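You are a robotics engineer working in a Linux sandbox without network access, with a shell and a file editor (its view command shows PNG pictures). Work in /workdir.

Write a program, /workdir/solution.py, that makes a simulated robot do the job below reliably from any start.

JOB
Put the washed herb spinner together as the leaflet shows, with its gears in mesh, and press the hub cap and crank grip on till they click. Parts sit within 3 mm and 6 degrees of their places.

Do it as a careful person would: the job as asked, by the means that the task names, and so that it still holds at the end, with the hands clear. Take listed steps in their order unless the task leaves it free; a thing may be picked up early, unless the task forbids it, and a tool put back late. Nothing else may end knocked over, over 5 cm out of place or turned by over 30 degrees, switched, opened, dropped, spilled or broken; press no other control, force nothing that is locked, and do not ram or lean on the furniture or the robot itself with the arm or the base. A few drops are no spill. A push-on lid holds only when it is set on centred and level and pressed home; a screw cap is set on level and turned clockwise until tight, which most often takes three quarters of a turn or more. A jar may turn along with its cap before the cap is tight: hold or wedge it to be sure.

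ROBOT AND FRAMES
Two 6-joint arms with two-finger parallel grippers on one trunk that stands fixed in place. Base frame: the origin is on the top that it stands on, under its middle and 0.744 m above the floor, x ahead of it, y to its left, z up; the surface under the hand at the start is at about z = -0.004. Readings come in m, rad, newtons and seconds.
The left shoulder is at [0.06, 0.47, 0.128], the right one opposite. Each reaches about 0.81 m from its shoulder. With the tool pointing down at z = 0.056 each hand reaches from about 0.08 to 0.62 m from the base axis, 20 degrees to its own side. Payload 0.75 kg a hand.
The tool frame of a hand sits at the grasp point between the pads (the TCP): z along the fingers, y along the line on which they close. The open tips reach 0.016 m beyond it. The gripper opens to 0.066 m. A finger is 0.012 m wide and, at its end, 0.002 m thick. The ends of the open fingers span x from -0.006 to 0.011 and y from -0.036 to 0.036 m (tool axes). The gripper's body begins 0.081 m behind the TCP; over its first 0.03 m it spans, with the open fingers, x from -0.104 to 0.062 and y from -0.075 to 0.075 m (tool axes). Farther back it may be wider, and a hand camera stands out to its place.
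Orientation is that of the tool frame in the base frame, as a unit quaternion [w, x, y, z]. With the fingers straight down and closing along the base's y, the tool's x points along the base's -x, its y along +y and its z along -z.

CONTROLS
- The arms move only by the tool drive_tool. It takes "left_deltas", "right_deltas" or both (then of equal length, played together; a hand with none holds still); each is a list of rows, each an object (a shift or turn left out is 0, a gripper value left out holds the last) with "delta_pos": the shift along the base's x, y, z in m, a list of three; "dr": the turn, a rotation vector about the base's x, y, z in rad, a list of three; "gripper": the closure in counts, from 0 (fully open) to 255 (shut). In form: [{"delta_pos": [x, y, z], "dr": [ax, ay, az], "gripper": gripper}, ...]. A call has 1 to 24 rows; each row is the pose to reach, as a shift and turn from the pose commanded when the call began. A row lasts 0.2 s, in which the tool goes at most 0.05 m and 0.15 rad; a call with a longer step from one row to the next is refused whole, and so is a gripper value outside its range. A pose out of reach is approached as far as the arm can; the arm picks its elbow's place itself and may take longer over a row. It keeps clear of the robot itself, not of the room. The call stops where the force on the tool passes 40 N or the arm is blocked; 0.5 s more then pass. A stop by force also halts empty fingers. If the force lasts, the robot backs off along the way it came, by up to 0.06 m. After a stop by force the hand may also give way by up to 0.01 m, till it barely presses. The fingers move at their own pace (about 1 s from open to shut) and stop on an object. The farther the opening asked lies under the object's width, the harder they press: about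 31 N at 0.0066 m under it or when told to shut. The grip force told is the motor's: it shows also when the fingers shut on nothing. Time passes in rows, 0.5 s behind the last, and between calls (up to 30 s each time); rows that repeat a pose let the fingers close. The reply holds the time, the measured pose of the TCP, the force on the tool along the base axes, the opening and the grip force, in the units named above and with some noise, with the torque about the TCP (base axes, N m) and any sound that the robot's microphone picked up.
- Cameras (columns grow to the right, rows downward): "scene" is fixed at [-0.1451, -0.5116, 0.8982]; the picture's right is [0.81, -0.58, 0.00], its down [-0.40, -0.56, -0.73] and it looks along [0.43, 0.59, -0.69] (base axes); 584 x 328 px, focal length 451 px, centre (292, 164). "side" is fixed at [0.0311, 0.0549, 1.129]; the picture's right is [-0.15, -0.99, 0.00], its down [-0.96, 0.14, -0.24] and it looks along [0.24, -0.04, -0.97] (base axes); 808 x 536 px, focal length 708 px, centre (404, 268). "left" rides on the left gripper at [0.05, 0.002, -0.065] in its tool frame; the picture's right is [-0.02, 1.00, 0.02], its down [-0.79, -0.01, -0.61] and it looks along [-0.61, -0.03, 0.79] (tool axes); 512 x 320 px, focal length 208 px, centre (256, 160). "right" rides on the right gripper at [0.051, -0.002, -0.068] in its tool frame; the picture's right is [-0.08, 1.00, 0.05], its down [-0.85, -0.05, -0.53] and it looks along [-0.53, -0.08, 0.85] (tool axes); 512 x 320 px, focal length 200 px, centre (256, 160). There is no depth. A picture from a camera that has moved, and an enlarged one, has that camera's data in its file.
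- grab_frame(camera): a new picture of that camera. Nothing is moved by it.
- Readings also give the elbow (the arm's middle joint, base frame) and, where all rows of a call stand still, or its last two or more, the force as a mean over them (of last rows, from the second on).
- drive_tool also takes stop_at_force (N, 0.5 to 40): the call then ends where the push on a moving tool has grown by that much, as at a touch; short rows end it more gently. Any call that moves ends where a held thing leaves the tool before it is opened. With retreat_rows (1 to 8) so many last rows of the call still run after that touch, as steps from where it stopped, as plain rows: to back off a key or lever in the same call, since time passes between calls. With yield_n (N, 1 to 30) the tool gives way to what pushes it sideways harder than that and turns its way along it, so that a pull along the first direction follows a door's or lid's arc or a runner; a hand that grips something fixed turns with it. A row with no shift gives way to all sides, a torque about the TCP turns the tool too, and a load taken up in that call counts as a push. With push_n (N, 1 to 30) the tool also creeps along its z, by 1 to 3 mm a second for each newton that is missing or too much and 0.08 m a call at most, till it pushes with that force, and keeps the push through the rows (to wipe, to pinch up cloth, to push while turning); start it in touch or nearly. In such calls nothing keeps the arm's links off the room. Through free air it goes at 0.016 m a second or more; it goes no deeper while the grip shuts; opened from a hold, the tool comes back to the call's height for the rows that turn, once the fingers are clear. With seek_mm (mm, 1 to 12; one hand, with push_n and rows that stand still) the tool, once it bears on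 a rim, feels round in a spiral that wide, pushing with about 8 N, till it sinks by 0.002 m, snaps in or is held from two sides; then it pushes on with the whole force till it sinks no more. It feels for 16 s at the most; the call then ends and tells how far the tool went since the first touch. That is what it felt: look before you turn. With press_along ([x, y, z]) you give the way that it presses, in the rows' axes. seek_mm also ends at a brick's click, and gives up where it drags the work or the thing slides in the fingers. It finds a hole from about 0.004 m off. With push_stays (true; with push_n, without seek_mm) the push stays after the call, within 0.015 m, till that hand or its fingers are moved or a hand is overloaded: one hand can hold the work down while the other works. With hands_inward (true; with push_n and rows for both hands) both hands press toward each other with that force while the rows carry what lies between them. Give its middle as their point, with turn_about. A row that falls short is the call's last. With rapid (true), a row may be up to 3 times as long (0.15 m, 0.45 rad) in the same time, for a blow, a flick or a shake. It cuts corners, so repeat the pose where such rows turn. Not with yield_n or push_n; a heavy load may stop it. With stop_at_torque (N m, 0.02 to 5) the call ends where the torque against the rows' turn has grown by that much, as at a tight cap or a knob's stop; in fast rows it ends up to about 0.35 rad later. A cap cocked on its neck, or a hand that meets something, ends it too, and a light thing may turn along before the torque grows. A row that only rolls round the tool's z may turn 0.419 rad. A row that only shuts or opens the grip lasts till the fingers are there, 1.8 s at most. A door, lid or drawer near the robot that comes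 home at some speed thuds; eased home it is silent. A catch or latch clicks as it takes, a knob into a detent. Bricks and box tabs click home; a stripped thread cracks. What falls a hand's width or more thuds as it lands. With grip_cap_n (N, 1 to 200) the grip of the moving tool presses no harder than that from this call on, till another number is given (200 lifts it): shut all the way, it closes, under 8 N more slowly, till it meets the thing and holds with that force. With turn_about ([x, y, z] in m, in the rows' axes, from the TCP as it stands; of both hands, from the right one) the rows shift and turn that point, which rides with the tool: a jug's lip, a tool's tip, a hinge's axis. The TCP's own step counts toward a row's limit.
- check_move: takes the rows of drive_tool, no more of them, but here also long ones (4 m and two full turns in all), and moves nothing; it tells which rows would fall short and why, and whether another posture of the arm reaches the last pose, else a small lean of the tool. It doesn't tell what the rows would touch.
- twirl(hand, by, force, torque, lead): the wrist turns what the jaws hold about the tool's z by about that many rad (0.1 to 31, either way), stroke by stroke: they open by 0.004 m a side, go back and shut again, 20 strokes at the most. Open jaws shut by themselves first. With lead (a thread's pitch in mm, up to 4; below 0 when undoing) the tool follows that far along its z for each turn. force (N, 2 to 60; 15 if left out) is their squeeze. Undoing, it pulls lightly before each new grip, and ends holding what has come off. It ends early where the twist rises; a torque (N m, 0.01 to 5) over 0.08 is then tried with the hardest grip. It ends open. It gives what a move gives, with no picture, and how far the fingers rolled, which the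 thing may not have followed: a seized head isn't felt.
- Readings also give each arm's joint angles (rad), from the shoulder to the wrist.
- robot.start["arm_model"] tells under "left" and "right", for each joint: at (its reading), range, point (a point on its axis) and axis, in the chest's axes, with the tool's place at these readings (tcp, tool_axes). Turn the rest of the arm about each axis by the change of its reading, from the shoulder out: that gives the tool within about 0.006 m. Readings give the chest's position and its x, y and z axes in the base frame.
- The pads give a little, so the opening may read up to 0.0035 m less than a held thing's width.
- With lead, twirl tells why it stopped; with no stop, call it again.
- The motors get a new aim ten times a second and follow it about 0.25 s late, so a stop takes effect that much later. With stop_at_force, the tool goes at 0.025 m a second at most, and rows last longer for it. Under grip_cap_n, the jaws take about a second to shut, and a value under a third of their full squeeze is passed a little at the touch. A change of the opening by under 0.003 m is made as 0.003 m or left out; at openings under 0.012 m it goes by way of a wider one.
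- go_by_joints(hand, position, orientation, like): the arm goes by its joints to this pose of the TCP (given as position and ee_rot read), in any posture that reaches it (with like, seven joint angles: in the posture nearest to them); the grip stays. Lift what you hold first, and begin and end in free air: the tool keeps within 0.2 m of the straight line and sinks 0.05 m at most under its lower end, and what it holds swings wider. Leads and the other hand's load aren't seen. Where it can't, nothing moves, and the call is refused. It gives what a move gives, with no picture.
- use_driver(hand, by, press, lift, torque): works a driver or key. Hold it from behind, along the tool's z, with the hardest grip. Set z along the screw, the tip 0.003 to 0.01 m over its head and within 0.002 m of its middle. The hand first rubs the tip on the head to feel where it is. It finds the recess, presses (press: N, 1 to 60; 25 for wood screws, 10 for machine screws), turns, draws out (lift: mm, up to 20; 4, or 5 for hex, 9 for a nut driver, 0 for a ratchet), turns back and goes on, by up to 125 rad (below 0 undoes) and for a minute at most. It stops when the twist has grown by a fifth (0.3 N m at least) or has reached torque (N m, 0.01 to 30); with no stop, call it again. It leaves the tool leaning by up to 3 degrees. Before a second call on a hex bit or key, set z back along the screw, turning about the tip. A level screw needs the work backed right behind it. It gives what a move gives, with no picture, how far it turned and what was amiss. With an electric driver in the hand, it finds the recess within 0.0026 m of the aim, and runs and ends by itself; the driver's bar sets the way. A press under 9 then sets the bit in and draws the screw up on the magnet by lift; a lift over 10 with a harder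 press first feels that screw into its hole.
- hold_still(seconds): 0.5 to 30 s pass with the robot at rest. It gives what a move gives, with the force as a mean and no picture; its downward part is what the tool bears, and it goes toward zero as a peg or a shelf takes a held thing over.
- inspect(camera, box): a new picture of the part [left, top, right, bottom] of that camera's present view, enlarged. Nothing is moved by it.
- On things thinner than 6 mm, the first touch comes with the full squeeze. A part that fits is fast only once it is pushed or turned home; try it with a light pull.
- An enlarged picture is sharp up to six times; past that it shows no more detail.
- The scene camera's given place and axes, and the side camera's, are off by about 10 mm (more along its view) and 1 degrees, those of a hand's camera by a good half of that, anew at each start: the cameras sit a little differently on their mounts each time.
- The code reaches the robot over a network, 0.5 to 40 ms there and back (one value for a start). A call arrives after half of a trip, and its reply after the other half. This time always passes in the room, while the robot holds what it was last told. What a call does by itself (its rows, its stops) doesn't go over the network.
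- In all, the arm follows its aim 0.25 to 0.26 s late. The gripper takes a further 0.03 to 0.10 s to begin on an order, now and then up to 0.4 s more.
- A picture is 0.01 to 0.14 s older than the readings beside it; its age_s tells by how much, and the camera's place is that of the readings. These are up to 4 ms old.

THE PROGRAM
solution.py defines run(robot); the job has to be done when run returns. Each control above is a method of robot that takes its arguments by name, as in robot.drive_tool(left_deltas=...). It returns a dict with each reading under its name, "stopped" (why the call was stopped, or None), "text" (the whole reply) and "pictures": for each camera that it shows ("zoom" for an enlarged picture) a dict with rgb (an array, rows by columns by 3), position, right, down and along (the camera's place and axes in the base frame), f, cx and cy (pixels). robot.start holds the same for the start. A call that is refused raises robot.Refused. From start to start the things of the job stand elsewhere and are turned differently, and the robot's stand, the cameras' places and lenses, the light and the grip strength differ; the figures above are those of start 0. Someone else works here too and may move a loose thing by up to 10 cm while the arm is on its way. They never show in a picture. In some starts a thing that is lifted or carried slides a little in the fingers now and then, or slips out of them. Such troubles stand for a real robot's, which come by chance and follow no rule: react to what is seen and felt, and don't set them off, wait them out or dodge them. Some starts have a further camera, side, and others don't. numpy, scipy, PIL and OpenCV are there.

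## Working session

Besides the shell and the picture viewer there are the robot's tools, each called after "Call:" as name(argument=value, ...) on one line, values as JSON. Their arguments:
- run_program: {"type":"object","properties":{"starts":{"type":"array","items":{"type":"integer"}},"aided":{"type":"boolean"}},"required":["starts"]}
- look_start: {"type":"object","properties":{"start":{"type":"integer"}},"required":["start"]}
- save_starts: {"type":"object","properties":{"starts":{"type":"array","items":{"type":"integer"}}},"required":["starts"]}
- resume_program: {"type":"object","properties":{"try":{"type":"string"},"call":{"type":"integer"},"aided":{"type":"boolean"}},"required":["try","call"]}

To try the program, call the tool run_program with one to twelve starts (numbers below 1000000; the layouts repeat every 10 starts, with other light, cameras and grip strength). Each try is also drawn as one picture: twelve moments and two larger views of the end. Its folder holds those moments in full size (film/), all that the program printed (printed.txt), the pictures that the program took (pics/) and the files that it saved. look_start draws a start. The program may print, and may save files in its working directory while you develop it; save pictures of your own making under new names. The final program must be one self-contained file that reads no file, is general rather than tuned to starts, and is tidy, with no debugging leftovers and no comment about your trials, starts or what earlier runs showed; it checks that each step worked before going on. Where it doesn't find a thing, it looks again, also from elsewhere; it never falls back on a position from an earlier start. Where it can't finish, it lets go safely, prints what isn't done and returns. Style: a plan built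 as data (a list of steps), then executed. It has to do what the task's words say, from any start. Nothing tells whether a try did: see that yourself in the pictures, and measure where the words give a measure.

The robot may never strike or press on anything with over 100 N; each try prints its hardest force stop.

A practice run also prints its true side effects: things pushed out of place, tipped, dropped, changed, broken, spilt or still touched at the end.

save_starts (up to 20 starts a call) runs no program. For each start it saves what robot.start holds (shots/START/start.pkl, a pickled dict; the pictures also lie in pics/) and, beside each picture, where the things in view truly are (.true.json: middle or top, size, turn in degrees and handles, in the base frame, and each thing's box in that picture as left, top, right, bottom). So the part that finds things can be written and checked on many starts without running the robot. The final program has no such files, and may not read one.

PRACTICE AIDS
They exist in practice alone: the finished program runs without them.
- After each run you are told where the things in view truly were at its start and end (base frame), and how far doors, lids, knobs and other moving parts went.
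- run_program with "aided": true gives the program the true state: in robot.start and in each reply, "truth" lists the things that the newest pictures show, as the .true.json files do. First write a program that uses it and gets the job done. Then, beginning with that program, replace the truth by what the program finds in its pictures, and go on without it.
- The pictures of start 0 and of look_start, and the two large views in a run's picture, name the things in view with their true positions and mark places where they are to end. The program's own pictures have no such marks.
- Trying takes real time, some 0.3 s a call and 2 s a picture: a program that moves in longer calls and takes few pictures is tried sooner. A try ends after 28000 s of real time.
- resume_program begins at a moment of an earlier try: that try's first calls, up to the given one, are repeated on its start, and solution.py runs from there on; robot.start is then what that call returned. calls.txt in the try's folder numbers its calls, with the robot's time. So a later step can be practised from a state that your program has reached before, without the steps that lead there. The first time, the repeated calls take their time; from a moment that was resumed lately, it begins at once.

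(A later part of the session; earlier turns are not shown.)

```bash
cd /workdir && cat src/50_scene.py src/60_plan.py
```

```text
# ---------------------------------------------------------------- what lies where

@dataclass(eq=False)
class Part:
    name: str
    kind: Kind
    pose: np.ndarray = None  # of the middle of its foot, or None while it isn't found
    hand: np.ndarray = None  # its pose in the tool frame, while it is held
    seated: bool = False

    @property
    def place(self):
        return self.pose[:3, 3]

    @property
    def yaw(self):
        return bearing(self.pose[:3, 0])


class Scene:
    """The poses of the parts, their common size, and the height of the table."""
    LOOKOUTS = ((0.35, 0.29), (0.35, 0.42), (0.35, 0.55), (0.35, 0.16), (0.32, 0.07), (0.24, 0.08),
                (0.42, 0.19), (0.25, 0.27), (0.44, 0.35), (0.28, 0.48), (0.44, 0.50), (0.36, 0.64))
    CALIBRATION_POSTS = (0.0, 0.0, 0.24), (-0.01, 0.06, 0.165), (-0.01, -0.06, 0.165), (0.01, 0.0, 0.125)
    LEAST_SCORE, SURE_SCORE, LEAST_MARK = 0.3, 0.45, 0.27

    def __init__(self, kinds):
        self.parts = {name: Part(name, kind) for name, kind in kinds.items()}
        self.scale, self.table = 1.0, 0.0

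    @property
    def unit(self):
        """The length of a nominal millimetre."""
        return self.scale * MM

    def others(self, part=None):
        return [other for other in self.parts.values() if other is not part and other.pose is not None]

    def columns(self, parts):
        """Upright cylinders that cover these parts: x, y, top and radius of each."""
        columns = [np.zeros((0, 4))]
        for part in parts:
            discs = np.array(part.kind.shape.discs) * self.unit
            tops = apply(part.pose, discs[:, :3]) + UP * discs[:, 3:] * norm(part.pose[:2, 2])
            columns.append(np.c_[tops, discs[:, 3]])
        return np.vstack(columns)

    def match(self, view, kind, guess, doubt, tilt, depth=4 * MM, turned=False):
        """The best fit of a kind of part within doubt of a guess."""
        shape, starts = kind.shape, [guess]
        view.zoom(view.outline(shape, guess)[0], doubt + 3 * MM)
        if doubt > 8 * MM:
            starts.append(view.search(shape, guess, doubt, 2.5 * depth, ROUND))
        starts.append(view.search(shape, starts[-1], 5 * MM, depth, ROUND))
        reach = (5 if kind.large else 2) * MM
        fits = [view.fit(shape, start, (4 * MM, 4 * MM, depth), tilt, only=ROUND, reach=reach) for start in starts]
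        best = max(fits, key=lambda fit: fit.score * np.sqrt(fit.count))
        if kind.mark and best.score > self.LEAST_SCORE / 2:
            if turned or len(view.outline(shape, best.pose, [kind.mark.tag])[0]) >= 16:
                start = view.spin(shape, best.pose, kind.mark, loyalty=0.12 * (kind.large and not turned))
                marked = view.fit(shape, start, (MM, MM, min(depth, MM)), tilt, 2 * DEG, reach=1.1 * MM)
                best.marked, best.scores = marked.scores.get(kind.mark.tag, 0) > self.LEAST_MARK, marked.scores
                if best.marked or turned:
                    best.pose = marked.pose
        return best

    def screen(self, view, part):
        """Lets the parts around this one hide what they cover in a view."""
        view.screens = view.screens[:1]
        for other in self.others(part):
            if norm(other.place - part.place) < 0.2:
                view.screen(other.kind.shape, other.pose)

    def put(self, part, new):
        """Gives a part a new pose. The seated parts move as one."""
        change = new @ inv(part.pose)
        for other in self.others():
            if other is part or other.seated and part.seated:
                other.pose = change @ other.pose

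    def measure(self, view, part, doubt, tilt=2 * DEG, **options):
        """The fit of a part in this view, near where it was. A seated part is known to keep its height and tilt."""
        self.screen(view, part)
        fit = self.match(view, part.kind, part.pose, doubt, tilt, **options)
        note_fit(view, part, fit)  #dbg
        if fit.score < self.SURE_SCORE:
            wider = self.match(view, part.kind, part.pose, doubt + 15 * MM, tilt if part.seated else 4 * tilt, **options)
            note_fit(view, part, wider)  #dbg
            fit = wider if wider.score > fit.score + 0.08 and wider.count > 0.7 * fit.count else fit
        return fit

    def locate(self, view, part, doubt, **options):
        """Takes a part's pose from this view. A loose part that isn't there counts as lost."""
        fit = self.measure(view, part, doubt, **options)
        if fit.score < self.LEAST_SCORE:
            if not part.seated and part.hand is None:
                part.pose = None
            raise Setback(f"the {part.name} is not where it should be")
        self.put(part, fit.pose)
        return fit

    def locate_held(self, view, arm, **options):
        self.locate(view, arm.load, 2 * MM, **options)
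        arm.load.hand = inv(arm.tool) @ arm.load.pose

    def follow(self, view, part, doubt):
        """Keeps track of a seated part, by as much of it as shows. Gives the fit, if that is a sure one."""
        self.screen(view, part)
        points = view.outline(part.kind.shape, part.pose, ROUND)[0]
        if len(points) < 20:
            return None
        if len(points) < 55:
            view.zoom(points, 5 * MM)
            fit = view.fit(part.kind.shape, part.pose, (0.3 * MM, 0.3 * MM, 0.1 * MM), 0.02 * DEG, reach=2.5 * MM)
            note_fit(view, part, fit)  #dbg
        elif len(points) > 140 and np.ptp(points[:, :2], axis=0).min() > 50 * MM:
            fit = self.measure(view, part, doubt, tilt=0.2 * DEG, depth=0.3 * MM)
        else:
            fit = self.measure(view, part, doubt, tilt=0.03 * DEG, depth=0.1 * MM)
        if fit.score < 0.4 or fit.count < 0.6 * len(points):
            return None
        self.put(part, fit.pose)
        return fit

    def _overlaps(self, kind, place, other_kind, other_place):
        return norm((place - other_place)[:2]) < (kind.radius + other_kind.radius - 10) * self.unit

    def _sort_out(self, sightings, parts):
        """Gives each part the best sighting of its kind that overlaps no better one."""
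        chosen = {}
        for kind, fit in sorted(sightings, key=lambda sighting: (not sighting[0].large, -sighting[1].score)):
            free = [part for part in parts if part.kind is kind and part not in chosen]
            if free and not any(self._overlaps(kind, fit.pose[:3, 3], part.kind, taken.pose[:3, 3])
                                for part, taken in chosen.items()):
                chosen[free[0]] = fit
        return chosen

    def survey(self, arm, parts, floor, tilt=1.5 * DEG, depth=1.5 * MM):
        """Seeks parts that stand at this height, from one lookout after another. Gives the poses of those found."""
        stack_lost = any(part.seated for part in parts)
        known = [part for part in self.others() if part not in parts and not (part.seated and stack_lost)]
        sightings, chosen = [], {}
        for lookout in self.LOOKOUTS:
            if sum(fit.score > self.SURE_SCORE for fit in chosen.values()) == len(parts):
                break
            arm.travel(pose(facing(-np.pi / 2), (*lookout, 0.25)), 0.2)
            arm.calibrate()
            view = arm.look(self.scale)
            for other in known:
                view.screen(other.kind.shape, other.pose)
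            for kind in sorted({part.kind for part in parts}, key=lambda kind: -kind.radius):
                for clarity, place in view.spots(kind, floor):
                    taken = [(part.kind, fit.pose[:3, 3]) for part, fit in chosen.items() if fit.score > self.SURE_SCORE]
                    taken += [(part.kind, part.place) for part in known if part.hand is None]
                    if (norm((place - view.camera[:3, 3])[:2]) > (0.3 if lookout[1] > 0.1 else 0.45)
                            or any(self._overlaps(kind, place, *other) for other in taken)):
                        continue
                    view.pictures = view.pictures[:1]
                    fit = self.match(view, kind, pose(None, place), 10 * MM, tilt, depth, turned=True)
                    note_spot(view, kind, clarity, fit)  #dbg
                    if fit.score > self.LEAST_SCORE:
                        sightings.append((kind, fit))
                        chosen = self._sort_out(sightings, parts)
        return {part: pose(rot_z(bearing(fit.pose[:3, 0])), fit.pose[:3, 3]) for part, fit in chosen.items()}

    def calibrate(self, arm, part, known):
        """Finds an arm's joint offsets from views of a large part; unless that is known, also its place and size."""
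        place, sights = part.place.copy(), []
        for post in self.CALIBRATION_POSTS:
            position = place + rot_z(arm.heading(place)) @ post
            arm.travel(pose(facing(arm.heading(position)), position), 0.16)
            arm.calibrate()
            view = arm.look(self.scale)
            self.locate(view, part, 35 * MM, tilt=4 * DEG)
            sights.append((arm.reading, inv(view.camera) @ part.pose))
        slope = arm.chain.jacobian(arm.reading)[:3]

        def misfits(x):
            seen = np.array([arm.chain.forward(reading + x[:6] * DEG) @ arm.mount @ pose(local[:3, :3], local[:3, 3] * x[6])
                             for reading, local in sights])
            return np.c_[(seen[:, :3, 3] - x[7:]) / (0.55 * MM), seen[:, :2, 2] / (0.2 * DEG)].ravel()

        def residuals(x):
            return np.r_[misfits(x), x[:6] / (1, 0.5, 0.7, 3, 3, 3), slope @ x[:6] * DEG / (2 * MM),
                         known * (x[6] - 1) / 0.002, known * (x[7:] - place) / (1.5 * MM)]

        x = least_squares(residuals, np.r_[np.zeros(6), 1, place], x_scale="jac").x
        note("CALIB", arm.side, x[:6], self.scale * x[6] * 100, x[7:] / MM, np.abs(misfits(x)).max())  #dbg
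        if np.abs(misfits(x)).max() > (10 if known else 6):
            raise Setback(f"the views of the {part.name} do not agree")
        arm.offsets, part.pose = x[:6] * DEG, pose(rot_z(part.yaw), x[7:])
        if not known:
            self.scale, self.table = self.scale * x[6], x[9]


# ---------------------------------------------------------------- choosing grasps

TIP = np.array([2.5, 0.0, 15.0]) * MM


def hand_hull(opening):
    """Points on the fingers, camera, body and wrist of a hand, in the tool frame."""
    half, points = opening / MM / 2, []
    for rise in np.r_[0:96:8]:
        width = 1 + 0.45 * rise if rise < 52 else 43
        points += product((-2.4 - 0.37 * rise, 7.4 + 0.2 * rise), (-half - width, -half, half, half + width), [rise])
    points += product((40, 72), (-23, 0, 23), (66, 82))
    points += product(np.linspace(-104, 62, 9), np.linspace(-75, 75, 8), (96, 126))
    points += product((-42, 0, 42), (-42, 0, 42), (155, 185, 215))
    return (np.array(points) * (1, 1, -1)) * MM + UP * TIP[2]


@dataclass
class Grasp:
    """A way to take a part: the hand's heading and lean and, for a rim, the side of the part that it takes."""
    arm: Arm
    heading: float
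    lean: float
    side: int
    cost: float = np.inf

    def tool(self, part, unit):
        hold, axes = part.kind.hold, facing(self.heading, self.lean)
        around = part.yaw if part.kind is WHEEL else self.heading + self.side * np.pi / 2
        spot = polar(hold.radius, around - part.yaw, hold.height + 5 * np.sin(self.lean))
        return pose(axes, apply(part.pose, spot * unit) - axes @ TIP)


class Planner:
    """Rates poses of a hand by its reach and by the room around it."""
    HEADINGS = np.arange(-180, 180, 15) * DEG
    LEANS = 0, 15, 30, 40
    STRANGERS_HEIGHT = 0.135

    def __init__(self, scene):
        """Whatever lies beyond the outermost parts is taken to be somebody else's ground."""
        self.scene = scene
        x, y, _, radius = scene.columns(scene.others()).T
        self.back, self.right, self.left = (x + radius).max(), (y - radius).min() + 0.02, (y + radius).max()

    def cost(self, arm, tool, hull, columns):
        stretch, bend, twist = arm.chain.posture(tool)
        if not (0.17 < stretch < Chain.MOST_STRETCH - 4 * MM and 0.3 < bend < Chain.MOST_BEND and abs(twist) < 2.6):
            return np.inf
        points = apply(tool, hull)
        aside = norm(points[:, None, :2] - columns[:, :2], axis=-1) - columns[:, 3]
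        gap = np.maximum(aside, points[:, 2:] - columns[:, 2]).min(initial=1.0)
        if gap < MM:
            return np.inf
        x, y, z = (points - UP * self.scene.table).T
        beyond = np.max([self.right - y, y - self.left, x - self.back - 0.4 * z, 0.09 - np.hypot(x, y)], 0)
        trespass = (beyond.clip(0) * (self.STRANGERS_HEIGHT - z).clip(0)).max()
        return (0.25 * abs(twist) + (max(0, stretch - 0.55) / 0.016) ** 2 + (max(0, 0.016 - gap) / 0.005) ** 2
                + trespass / 0.0015)

    def safe_height(self, arm, goal, part):
        """The height at which a hand and its load clear everything on the way to a pose, however they turn."""
        hull = hand_hull(arm.opening)
        if part is not None:
            foot = polar(part.kind.radius * self.scene.unit, np.arange(12) * np.pi / 6)
            hull = np.vstack([hull, apply(part.hand, foot)])
        points = np.vstack([hull @ tool[:3, :3].T for tool in (arm.tool, goal)])
        way = np.linspace(arm.tool[:2, 3], goal[:2, 3], 30)
        columns = self.scene.columns(self.scene.others(part))
        room = np.r_[norm(way[:, None] - columns[:, :2], axis=-1).min(0) - columns[:, 3],
                     min(way[:, 1].min() - self.right, self.left - way[:, 1].max())]
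        tops = np.r_[columns[:, 2] + 18 * MM, self.scene.table + self.STRANGERS_HEIGHT]
        near = room < norm(points[:, :2], axis=1, keepdims=True) + 30 * MM
        return np.where(near, tops - points[:, 2:], 0).max()

    def grasp(self, part, arms, most_lean, lean_cost):
        """The best grasp of a part that these arms have."""
        hull, columns = hand_hull(part.kind.hold.opening * MM), self.scene.columns(self.scene.others(part))
        columns = columns[norm(columns[:, :2] - part.place[:2], axis=1) > columns[:, 3] + 2 * MM]
        leans = [lean * DEG for lean in self.LEANS if lean <= most_lean]
        grasps = [Grasp(*way) for way in product(arms, self.HEADINGS, leans, (1, -1)[:1 + part.kind.large])]
        for grasp in grasps:
            grasp.cost = self.cost(grasp.arm, grasp.tool(part, self.scene.unit), hull, columns) + lean_cost * grasp.lean
            if part.kind is WHEEL:
                ahead = np.cos(grasp.heading - part.yaw)
                grasp.cost += ahead ** 2 if ahead > -0.3 else np.inf
        return min(grasps, key=lambda grasp: grasp.cost)

    def delivery(self, arm, part, foot, axis=UP):
        """The best pose of the hand in which the held part stands on this spot, and its cost."""
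        hull = hand_hull(arm.opening + 10 * MM)
        columns = self.scene.columns(self.scene.others(part))
        upright = rot(swing(part.pose[:3, 2], axis)) @ part.pose[:3, :3]
        tools = [pose(rot(axis * turn) @ upright, foot) @ inv(part.hand) for turn in self.HEADINGS]
        costs = [self.cost(arm, tool, hull, columns)
                 + (max(0, norm((tool[:3, 3] - arm.chain.shoulder)[:2]) - 0.46) / 0.04) ** 2 * (arm.side == "left")
                 for tool in tools]
        return tools[np.argmin(costs)], min(costs)

    def free_spot(self, arm, part, fitter):
        """The pose in which a hand sets its part down on a free spot that is handy for the fitting arm."""
        spots = np.array(list(product(np.arange(0.16, 0.48, 0.02), np.arange(-0.04, 0.44, 0.02), [self.scene.table])))
        x, y, top, radius = self.scene.columns(self.scene.others(part)).T
        gaps = np.hypot(spots[:, :1] - x, spots[:, 1:2] - y) - radius - part.kind.radius * self.scene.unit
        crowding = ((0.03 + 0.6 * top - gaps).clip(0).max(1) / 0.02) ** 2
        far = sum(((norm((spots - each.chain.shoulder)[:, :2], axis=1) - reach).clip(0) / 0.025) ** 2
                  for each, reach in ((fitter, 0.47), (arm, 0.56)))
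        costs = np.where(gaps.min(1) > 5 * MM, crowding + far + norm(spots - part.place, axis=1), np.inf)
        choices = [(*self.delivery(arm, part, spots[i]), costs[i]) for i in np.argsort(costs)[:25]]
        tool, *costs = min(choices, key=lambda choice: choice[1] + choice[2])
        if np.isinf(sum(costs)):
            raise Setback(f"there is no room to set the {part.name} down")
        return tool
```

```bash
cd /workdir && cat src/20_shape.py src/25_parts.py
```

```text
# ---------------------------------------------------------------- shapes of the parts

class Shape:
    """A part's sharp edges and opaque faces, in mm about its own axis, from its foot up."""

    def __init__(self):
        self.points, self.tangents, self.tags = np.zeros((0, 3)), np.zeros((0, 3)), []
        self.faces, self.flanks, self.discs = [], [], []

    def _add(self, points, tangents, tag):
        self.points = np.vstack([self.points, points])
        self.tangents = np.vstack([self.tangents, np.broadcast_to(tangents, points.shape)])
        self.tags += [tag] * len(points)

    def lathe(self, tag, profile, rims=(), flanks=(), at=(0.0, 0.0)):
        """Adds a turned body: its (radius, height) profile, and which corners and stretches show as edges."""
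        for i in rims:
            radius, height = profile[i]
            count = 24 if radius < 5.8 else 56 if radius < 20 else 140
            angles = (np.arange(count) + 0.5) * 2 * np.pi / count
            self._add(polar(radius, angles, height) + [*at[:2], 0], polar(1, angles + np.pi / 2), tag)
        faces = [(*at[:2], *a, *b) for a, b in zip(profile, profile[1:])]
        self.faces += faces
        self.discs += [(*at[:2], height, radius) for radius, height in profile]
        self.flanks += [(faces[i], tag) for i in flanks]
        return self

    def line(self, tag, a, b, count):
        a, b = np.array(a, float), np.array(b, float)
        self._add(a + np.outer((np.arange(count) + 1) / (count + 1), b - a), unit(b - a), tag)
        return self

    def outline(self, eye):
        """Points, directions and tags of all edges, with the flanks' outlines as seen from eye."""
        points, tangents, tags = [self.points], [self.tangents], list(self.tags)
        shares = np.linspace(0.1, 0.9, 9)
        for (x, y, r0, z0, r1, z1), tag in self.flanks:
            toward = eye[:2] - (x, y)
            cosine = (r0 + (r1 - r0) * (eye[2] - z0) / (z1 - z0)) / (norm(toward) + 1e-9)
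            if abs(cosine) < 0.95:
                for angle in bearing(toward) + np.array([-1, 1]) * np.arccos(cosine):
                    a, b = polar(r0, angle, z0), polar(r1, angle, z1)
                    points.append(a + np.outer(shares, b - a) + (x, y, 0))
                    tangents.append(np.tile(unit(b - a), (len(shares), 1)))
                    tags += [tag] * len(shares)
        return np.vstack(points), np.vstack(tangents), np.array(tags)

    def hides(self, points, eye):
        """Which of the points a face of this shape hides from eye."""
        x, y, r0, z0, r1, z1 = np.array(self.faces, float).T
        ray = unit(eye - points)
        dx, dy, dz = ray.T[:, :, None]
        px, py, pz = points[:, :1] - x, points[:, 1:2] - y, points[:, 2:] - z0
        flat = z0 == z1
        rise = np.where(flat, 1.0, z1 - z0)
        slope = (r1 - r0) / rise
        with np.errstate(all="ignore"):
            t = -pz / dz
            radius = np.hypot(px + t * dx, py + t * dy)
            hit = flat & (t > 0.6) & ((radius - r0) * (radius - r1) < 0)
            level = r0 + slope * pz
            a = dx * dx + dy * dy - (slope * dz) ** 2
            b = px * dx + py * dy - level * slope * dz
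            root = np.sqrt(b * b - a * (px * px + py * py - level * level))
            for t in ((-b - root) / a, (-b + root) / a):
                hit |= ~flat & (t > 0.6) & (np.abs((pz + t * dz) / rise - 0.5) < 0.5)
        return hit.any(1)


class Fingers(Shape):
    """The outline of both fingers as the hand's camera sees it, in mm in the tool frame."""
    EDGES = (((6.5, 0, 15), (-2, 0, 15), 10), ((-1.99, -0.23, 16), (-16.86, 3.93, -24), 24),
             ((7.3, 0.78, 16), (10.84, 8.85, -2), 16))
    KNUCKLE = 21, 38, -33  # the outer corner of a finger's thick base

    def __init__(self, opening):
        super().__init__()
        self.half = opening / MM / 2
        for side in (-1, 1):
            for a, b, count in self.EDGES:
                self.line("finger", self.place(a, side), self.place(b, side), count)

    def place(self, point, side):
        return np.add(point, (0, self.half, 0)) * (1, side, 1)

    def hides(self, points, eye):
        rays = points - eye
        _, y, z = (eye + rays * (self.KNUCKLE[0] - eye[0]) / np.minimum(rays[:, :1], -1e-6)).T
        hidden = (points[:, 0] < self.KNUCKLE[0]) & (z < self.KNUCKLE[2]) & (np.abs(y) > self.half + 3)
        hidden &= np.abs(y) < self.half + self.KNUCKLE[1]
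        for side in (-1, 1):
            inside = (side * points[:, 1] > self.half) | (points[:, 0] < 3)
            for a, b, _ in self.EDGES:
                normal = unit(np.cross(self.place(a, side) - eye, self.place(b, side) - eye))
                inside &= (points - eye) @ normal * np.sign((self.place((2, 2, 4), side) - eye) @ normal) > 0.01
            hidden |= inside
        return hidden


def add_hexagon(shape, radius, top, foot=None):
    corners = (np.arange(7) + 0.5) * 60 * DEG
    for a, b in zip(corners, corners[1:]):
        shape.line("hex", polar(radius, a, top), polar(radius, b, top), 6)
        if foot is not None:
            shape.line("hex", polar(radius, a, top), polar(radius, a, foot), 10)
    return shape


def add_teeth(shape, count, root):
    tip = root + 3.85
    shape.discs.append((0, 0, 9, tip))
    for angle in np.arange(count) * 2 * np.pi / count:
        turn = rot_z(angle)
        shape.line("teeth", turn @ (root, 0, 9), turn @ (tip, 0, 9), 3)
        for side in (-1, 1):
            shape.line("teeth", turn @ (tip, 0.4 * side, 1.2), turn @ (tip, 0.4 * side, 7.5), 2)
            shape.line("teeth", turn @ (root, 1.7 * side, 1.2), turn @ (tip, 0.4 * side, 1.2), 2)
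    return shape


def lid_shape():
    shape = Shape().lathe("body", [(78.75, 0), (78.75, 12), (52.3, 12), (52.3, 24), (50.4, 24), (49, 22.4),
                                   (49, 12), (7.5, 12), (7.5, 9)], range(8))
    for angle in np.arange(3) * 120 * DEG:
        shape.lathe("pins", [(3, 12), (3, 26), (2, 27), (0, 27)], (0, 1), (0,), polar(PIN_CIRCLE, angle))
    return shape


@dataclass(frozen=True)
class Hold:
    """Where the fingertips take a part: how far off its axis, how high, how thick it is there, how wide they open."""
    radius: float
    height: float
    width: float
    opening: float


@dataclass(frozen=True)
class Mark:
    """The edges that show how a part is turned, the angle after which they repeat, and the step to seek them by."""
    tag: str
    period: float
    step: float = 2.0


@dataclass(frozen=True, eq=False)
class Kind:
    """What is known of a part beforehand, in mm and degrees at the nominal size."""
    shape: Shape
    tone: tuple  # weights of log red, green and blue that set it off from the table
    rims: tuple  # (radius, height) of the circles that make its silhouette
    hold: Hold
    mark: Mark = None
    lean: float = 0.0  # how far the hand may lean while fitting it

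    @property
    def radius(self):
        return self.rims[0][0]

    @property
    def large(self):
        return self.radius > 30


PIN_CIRCLE, CRANK_ARM = 27.0, 36.0
PINION_TEETH, IDLER_TEETH, RING_TEETH = 12, 15, 42
ROUND = ("body", "shaft")
STEEL, GREEN, WHITE = (-2.4, 1.6, 0.8), (-1.3, 1.6, -0.3), (-0.5, 0.5, 1.2)
RED, YELLOW, BLACK = (1.2, -1.5, 0), (-0.3, 1.6, -1.2), (-0.5, -0.3, 0)

BOWL = Kind(
    Shape().lathe("body", [(64.6, 2), (74.77, 82), (71.66, 82), (62, 4), (0, 4)], (1, 2), (0,))
           .lathe("body", [(26, 4), (26, 9), (5, 9), (5, 14.5), (1.5, 18), (0, 18)], (1, 2, 3, 4), (2, 3)),
    STEEL, ((74.8, 82),), Hold(72.5, 69, 3, 26))
BASKET = Kind(
    Shape().lathe("body", [(54.8, 0), (63.75, 62), (60.7, 62), (51.9, 4), (5.5, 4), (5.5, 0)], range(5), (0,)),
    GREEN, ((63.8, 62), (54.8, 0)), Hold(61.6, 53, 3, 26), lean=15)
PLATE = Kind(
    add_hexagon(Shape().lathe("body", [(59, 0), (60, 6), (63.8, 6), (63.8, 9), (7, 9)], (2, 3))
                       .lathe("shaft", [(7, 9), (7, 21.4), (4.9, 21.4), (4.9, 37.7), (4, 39.1), (4, 54), (3, 55.2),
                                        (0, 55.2)], (0, 1, 4, 5, 6), (0, 4)), 5.8, 37.7, 21.4),
    WHITE, ((63.8, 8),), Hold(0, 41, 8, 30), Mark("hex", 60), lean=15)
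LID = Kind(lid_shape(), WHITE, ((78.8, 12), (78.8, 0)), Hold(50.65, 14, 3.3, 22), Mark("pins", 120), lean=40)
PINION = Kind(
    add_teeth(add_hexagon(Shape().lathe("body", [(9.78, 0), (9.78, 9), (9.78, 18), (6.3, 18), (6.3, 0)], (2,), (1,)),
                          6.1, 18), PINION_TEETH, 9.78),
    RED, ((12.5, 3), (9.8, 18)), Hold(0, 11, 19.6, 32), Mark("hex", 60))
IDLER = Kind(
    add_teeth(Shape().lathe("body", [(12.8, 0), (12.8, 9), (7, 9), (7, 18), (3.27, 18), (3.27, 16), (0, 16)],
                            (1, 2, 3, 4), (2,)), IDLER_TEETH, 12.8),
    YELLOW, ((15.5, 7),), Hold(0, 10.5, 14, 26), Mark("teeth", 24, 1.5))
WHEEL = Kind(
    Shape().lathe("body", [(48.3, 1.7), (48.3, 23), (47.35, 24.1), (4.45, 24.1), (4.45, 20)], range(4), (0,))
           .lathe("pins", [(6.5, 24.1), (6.5, 27), (5, 27), (5, 43), (4, 44), (0, 44)], range(5), (2,), (CRANK_ARM, 0)),
    GREEN, ((48.3, 24), (48.3, 2)), Hold(CRANK_ARM, 30, 10, 28), Mark("pins", 360, 3), lean=30)
CAP = Kind(Shape().lathe("body", [(11, 0), (11, 12), (9, 14), (0, 14)], range(3), (0,)),
           WHITE, ((11, 13), (11, 0)), Hold(0, 3.5, 22, 38))
GRIP = Kind(Shape().lathe("body", [(10.45, 0), (10.45, 25), (7.5, 28), (0, 28)], range(3), (0,)),
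            BLACK, ((10.5, 26), (10.5, 0)), Hold(0, 12, 21, 38))
```

```bash
cd /workdir && cat src/30_view.py; cat dev/ed.py dev/sm.py dev/slide.py
```

```text
# ---------------------------------------------------------------- measuring in pictures

class Picture:
    def __init__(self, data):
        self.rgb = cv2.GaussianBlur(np.asarray(data["rgb"], np.float32), (0, 0), 0.7)
        self.f, self.centre = float(data["f"]), np.array([data["cx"], data["cy"]], float) - 0.5
        self.size = np.array(self.rgb.shape[1::-1])
        axes = np.array([data["right"], data["down"], data["along"]]).T
        self.camera = pose(Rotation.from_matrix(axes).as_matrix(), data["position"])

    def project(self, local):
        return local[..., :2] / np.maximum(local[..., 2:], 1e-3) * self.f + self.centre

    def shows(self, pixels, margin=3):
        return ((pixels > margin) & (pixels < self.size - 1 - margin)).all(-1)

    def sample(self, pixels, image=None):
        pixels = np.asarray(pixels, np.float32)
        return cv2.remap(self.rgb if image is None else image, pixels[..., 0], pixels[..., 1],
                         cv2.INTER_LINEAR, borderMode=cv2.BORDER_REPLICATE)

    def edges_across(self, pixels, normals, reach):
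        """Offsets (px) and strengths (0 to 1) of the clearest edges along each normal."""
        steps = np.arange(-reach - 4, reach + 5)
        line = pixels[:, None] + steps[:, None] * normals[:, None]
        along = normals[:, None, ::-1] * (1, -1)
        colour = np.mean([self.sample(line + k * along) for k in (-2, -1, 0, 1, 2)], 0)
        slope = (colour[:, 2:] - colour[:, :-2]) / 2
        size = norm(slope, axis=-1)
        before, middle, after = size[:, 2:-4], size[:, 3:-3], size[:, 4:-2]
        sharp = np.minimum(middle, norm(slope[:, 3:-3] - (slope[:, :-6] + slope[:, 6:]) / 2, axis=-1))
        sharp = sharp / (1.0 + 0.008 * colour[:, 4:-4].mean(-1))
        strength = np.where((middle > before) & (middle >= after), sharp ** 2 / (sharp ** 2 + 2 * sharp + 1.5), 0)
        offset = steps[4:-4] + 0.5 * (before - after) / np.minimum(before - 2 * middle + after, -1e-6)
        best = np.argsort(-strength, 1)[:, :5]
        return np.take_along_axis(offset, best, 1), np.take_along_axis(strength, best, 1)


@dataclass
class Fit:
    pose: np.ndarray
    score: float = 0.0
    count: int = 0
    scores: dict = field(default_factory=dict)
    marked: bool = False  # whether the edges that show its turn were seen


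class View:
    """The pictures taken from one place of a camera, and the fitting of shapes to them."""

    def __init__(self, picture, camera, scale):
        self.pictures, self.camera, self.scale = [picture], camera, scale * MM
        self.screens, self.source = [], None

    def zoom(self, points, margin=0.0):
        """Adds an enlarged picture of the region that holds these points."""
        if len(points) == 0:
            return
        whole, local = self.pictures[0], self.local(np.atleast_2d(points))
        pixels, rim = whole.project(local), margin * whole.f / max(local[:, 2].min(), 0.03)
        low, high = np.clip(pixels.min(0) - rim, 0, whole.size), np.clip(pixels.max(0) + rim, 0, whole.size)
        share = max(((high - low) / whole.size).max(), 1 / 6)
        if share < 0.8 and (high > low).all():
            corner = np.clip((low + high - whole.size * share) / 2, 0, whole.size * (1 - share))
            self.pictures.append(Picture(self.source(np.r_[corner, corner + whole.size * share].round(2).tolist())))

    def screen(self, shape, frame, scale=None):
        """Declares a body that hides what lies behind it."""
        self.screens.append((shape, inv(frame), scale or self.scale))

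    def hidden(self, points):
        hidden = np.zeros(len(points), bool)
        for shape, back, scale in self.screens:
            hidden |= shape.hides(apply(back, points) / scale, apply(back, self.camera[:3, 3]) / scale)
        return hidden

    def local(self, points):
        return (points - self.camera[:3, 3]) @ self.camera[:3, :3]

    def outline(self, shape, frame, only=None):
        """The visible edge points of a shape at this pose, with their directions and tags."""
        eye = apply(inv(frame), self.camera[:3, 3]) / self.scale
        points, tangents, tags = shape.outline(eye)
        world = apply(frame, points * self.scale)
        keep = self.pictures[0].shows(self.pictures[0].project(self.local(world)))
        if only is not None:
            keep &= np.isin(tags, only)
        keep[keep] = ~shape.hides(points[keep], eye) & ~self.hidden(world[keep])
        return world[keep], tangents[keep] @ frame[:3, :3].T, tags[keep]

    def edges(self, points, tangents, reach):
        """For each point: the direction across its edge, the offsets (m) and strengths of edges seen there, and the blur."""
        local, heading = self.local(points), tangents @ self.camera[:3, :3]
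        flat = local[:, :2] / local[:, 2:]
        normals = unit(heading[:, :2] - flat * heading[:, 2:])[:, ::-1] * (1, -1)
        across = np.c_[normals, -(normals * flat).sum(1)] @ self.camera[:3, :3].T
        offsets, strengths, blur = np.zeros((len(points), 5)), np.zeros((len(points), 5)), np.ones(len(points))
        left = np.ones(len(points), bool)
        for picture in sorted(self.pictures, key=lambda p: -p.f):
            pixels = picture.project(local)
            mine = left & picture.shows(pixels)
            if mine.any():
                grain = local[mine, 2] / picture.f
                width = int(np.clip(reach / np.median(grain), 3, 60))
                found, strengths[mine] = picture.edges_across(pixels[mine], normals[mine], width)
                offsets[mine], blur[mine] = found * grain[:, None], np.hypot(0.55 * grain, 0.08 * MM)
                left &= ~mine
        return across, offsets, strengths, blur

    def support(self, shape, frame, only=None, slack=0.0):
        """How well the picture's edges bear out the shape at this pose, from 0 to 1."""
        points, tangents, _ = self.outline(shape, frame, only)
        if len(points) < 4:
            return 0.0
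        _, offsets, strengths, blur = self.edges(points, tangents, 2 * slack)
        width = np.hypot(blur, slack)[:, None]
        return float((strengths * np.exp(-0.5 * (offsets / width) ** 2)).max(1).sum() / (len(points) + 6))

    def _settle(self, shape, frame, prior, stiffness, reach, only):
        """One round of fitting: edges are gathered once, and several starts are annealed onto them."""
        points, tangents, tags = self.outline(shape, frame, only)
        if len(points) < 12:
            return Fit(frame)
        across, offsets, strengths, blur = self.edges(points, tangents, reach)
        slope = np.c_[across, np.cross(points - frame[:3, 3], across)]
        home = difference(prior, frame)
        loose = inv(slope.T @ slope / (len(points) * (reach / 6) ** 2) + stiffness)
        starts = 16 if reach > 1.2 * MM else 1
        change = np.random.default_rng(0).standard_normal((starts, 6)) @ np.linalg.cholesky(loose).T
        change[0] = 0
        for share in np.r_[np.geomspace(0.3, 0.02, 10), 0, 0, 0]:
            width = np.hypot(blur, reach * share)
            miss = offsets - (change @ slope.T)[..., None]
            pull = strengths * np.exp(-0.5 * (miss / width[:, None]) ** 2)
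            nearest = pull.argmax(-1)[..., None]
            weight = np.take_along_axis(pull, nearest, -1)[..., 0]
            weighted = slope.T * (weight / width ** 2)[:, None]
            hessian = weighted @ slope + stiffness
            push = weighted @ np.take_along_axis(miss, nearest, -1) + ((home - change) @ stiffness)[..., None]
            change = change + np.linalg.solve(hessian, push)[..., 0]
        strain = (((change - home) @ stiffness) * (change - home)).sum(1)
        best = np.argmax(weight.sum(1) - strain / 2)
        scores = {tag: float(weight[best, tags == tag].mean()) for tag in set(tags.tolist())}
        return Fit(nudged(frame, change[best]), float(weight[best].mean()), len(points), scores)

    def fit(self, shape, guess, shift, tilt, spin=0.01 * DEG, only=None, reach=None):
        """Fits a shape's pose, given a guess and its likely errors in place, tilt and turn about its axis."""
        axes = guess[:3, :3]
        stiffness = np.zeros((6, 6))
        stiffness[:3, :3] = axes @ np.diag(np.ones(3) / np.square(shift)) @ axes.T
        stiffness[3:, 3:] = axes @ np.diag(1 / np.square([tilt, tilt, spin])) @ axes.T
        result, reach = Fit(guess), reach or min(2.5 * np.max(shift), 8 * MM)
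        for width in (reach, reach / 2, min(reach / 4, 1.1 * MM), 0.4 * MM):
            result = self._settle(shape, result.pose, guess, stiffness, width, only)
        return result

    def search(self, shape, guess, radius, depth, only=None):
        """The pose, shifted sideways and along the line of sight, at which the shape's edges match best."""
        points, tangents, _ = self.outline(shape, guess, only)
        if len(points) < 12:
            return guess
        thin = slice(None, None, len(points) // 200 + 1)
        local, heading = self.local(points[thin]), tangents[thin] @ self.camera[:3, :3]
        picture = max(self.pictures, key=lambda p: (p.shows(p.project(local)).mean() > 0.8, p.f))
        ray = unit(local.mean(0))
        step = max(radius / 14, 0.8 * norm(local.mean(0)) / picture.f)
        heading = heading[:, :2] - local[:, :2] / local[:, 2:] * heading[:, 2:]
        bins = np.round((np.arctan2(heading[:, 1], heading[:, 0]) / np.pi + 0.5) * 6).astype(int) % 6
        maps = self._edge_maps(picture, 0.7 * step * picture.f / np.median(local[:, 2]))
        axes = np.vstack([guess[:3, :2].T @ self.camera[:3, :3], ray])
        across, along = np.arange(-radius, radius + step / 2, step), np.linspace(-depth, depth, 7)
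        shifts = np.stack(np.meshgrid(across, across, along), -1).reshape(-1, 3) @ axes
        pixels = np.clip(np.round(picture.project(local + shifts[:, None])), 0, picture.size - 1).astype(int)
        best = maps[bins, pixels[..., 1], pixels[..., 0]].sum(1).argmax()
        return shifted(guess, self.camera[:3, :3] @ shifts[best])

    @staticmethod
    def _edge_maps(picture, blur):
        fine = picture.rgb - cv2.GaussianBlur(picture.rgb, (0, 0), 3)
        dx, dy = cv2.Sobel(fine, -1, 1, 0) / 8, cv2.Sobel(fine, -1, 0, 1) / 8
        floor = 1.5 + 0.02 * picture.rgb.mean(-1)
        sizes = np.array([norm(dx * np.cos(a) + dy * np.sin(a), axis=-1) for a in np.arange(6) * np.pi / 6])
        maps = (sizes - sizes.mean(0)) / (sizes.max(0) + floor)
        maps[:, [0, -1]], maps[:, :, [0, -1]] = 0, 0
        return np.array([cv2.GaussianBlur(m, (0, 0), max(blur, 0.6)) for m in maps])

    def spin(self, shape, frame, mark, loyalty):
        """The pose, turned about its axis, at which the marking edges match best. The given turn gets a head start."""
        slack = (0.5 if mark.tag == "pins" else 0.15) * MM
        best, most = frame, self.support(shape, frame, [mark.tag], slack) + loyalty
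        if not loyalty or most < 0.5:
            for angle in np.arange(-mark.period / 2, mark.period / 2, mark.step):
                turned = frame @ pose(rot_z(angle * DEG))
                support = self.support(shape, turned, [mark.tag], slack)
                if support > most:
                    best, most = turned, support
        return best

    def spots(self, kind, floor, count=5, cell=2.5 * MM):
        """Likely places of a part that stands at this height, by its colour against its surround: (clarity, foot)."""
        picture = self.pictures[0]
        grid = np.stack(np.meshgrid(*(np.arange(*span, cell) for span in WORK_AREA), [floor]), -1)[:, :, 0]
        tones = (np.log(picture.rgb + 10) @ kind.tone).astype(np.float32)
        angles, contrasts = np.arange(24) * np.pi / 12, []
        for radius, height in kind.rims:
            points = grid + UP * height * self.scale
            pixels = picture.project(self.local(points))
            seen = picture.shows(pixels, 0)
            seen[seen] = ~self.hidden(points[seen])
            tone = cv2.blur(np.where(seen, picture.sample(pixels, tones), -1e4), (2, 2))
            tone[tone < -1e2] = np.nan
            inner, outer = (np.array([np.roll(tone, -np.round(step[1::-1]).astype(int), (0, 1))
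                                      for step in polar((radius + side * (4.5 + radius / 25)) * self.scale / cell, angles)])
                            for side in (-1, 1))
            contrasts.append(np.nan_to_num(np.tanh((inner - outer) / 0.35)))
        clarity = cv2.GaussianBlur((np.max(contrasts, 0) + np.min(contrasts, 0) / 4).mean(0), (0, 0), 0.8)
        peaks = (clarity == cv2.dilate(clarity, np.ones((15, 15)))) & (clarity > 0.42)
        return sorted(zip(clarity[peaks].tolist(), grid[peaks]), key=lambda spot: -spot[0])[:count]


import glob
def sub(a,b):
    hits=[f for f in sorted(glob.glob('/workdir/src/*.py')) if a in open(f).read()];assert len(hits)==1,(hits,a)
    s=open(hits[0]).read();assert s.count(a)==1,('twice',a);open(hits[0],'w').write(s.replace(a,b))
def span(a,z,b):
    hits=[f for f in sorted(glob.glob('/workdir/src/*.py')) if a in open(f).read()];assert len(hits)==1,(hits,a)
    s=open(hits[0]).read();assert s.count(a)==1,('twice',a);i=s.index(a);j=s.index(z,i+1) if z else len(s);open(hits[0],'w').write(s[:i]+b+s[j:])
import sys,glob,re
for d in sorted(glob.glob(f'/workdir/runs/{sys.argv[1]}_*')):
    L=open(d+'/log.txt').read().split('\n');ev=[];cur=''
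    for l in L:
        w=l.split()
        if len(w)<2 or not w[0].isdigit():continue
        if w[1]=='PICK':cur=' '.join(w[2:w.index('left' if 'left' in w else 'right')])
        if w[1]=='WRIGGLE':ev.append(f'{w[0]} W:{cur}')
        if w[1] in('SETBACK','NOTE'):ev.append(w[0]+' '+re.sub(r'the |arm stopped .stopped in row .*?: ','',' '.join(w[2:]))[:40])
        pass
        if w[1]=='PICK' and w[2]=='bowl':ev.append(w[0]+' movebowl')
    print(d.split('_')[-1],'DONE' if any('ALL DONE' in l for l in L) else 'FAIL',[l for l in L if l[:1].isdigit()][-1].split()[0],'|',' | '.join(ev[:14]))
import sys,glob,re,numpy as np
for pat in sys.argv[1:]:
  for d in sorted(glob.glob(f'/workdir/runs/{pat}_*')):
    held=None;k=0;h=99
    for l in open(d+'/log.txt'):
        if ' PICK ' in l: cur=re.search(r'PICK (.*?) (left|right)',l)[1];held=None
        if re.match(r'\d+ +grip ',l): held=cur;k=0;h=99
        if 'SET DOWN' in l: k=-100
        if 'SETBACK' in l or 'CHECK' in l: held=None
        m=re.match(r"\d+ +ERR .*?\[([^\]]*)\]",l)
        if m: h=float(m[1].split()[2])
        m=re.match(r"(\d+) +see (.*?) (0\.\d+) (\d+) .*d \[([^\]]*)\]",l)
        if m and m[2]==held:
            k+=1;x=np.array(m[5].split(),float)
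            if (k>1 or k==-99) and h>12 and (np.abs(x[:3]).max()>1.2 or np.abs(x[3:]).max()>2.5): print(d[-11:],m[1],held,m[3],x.round(1).tolist(),'h',h)
```

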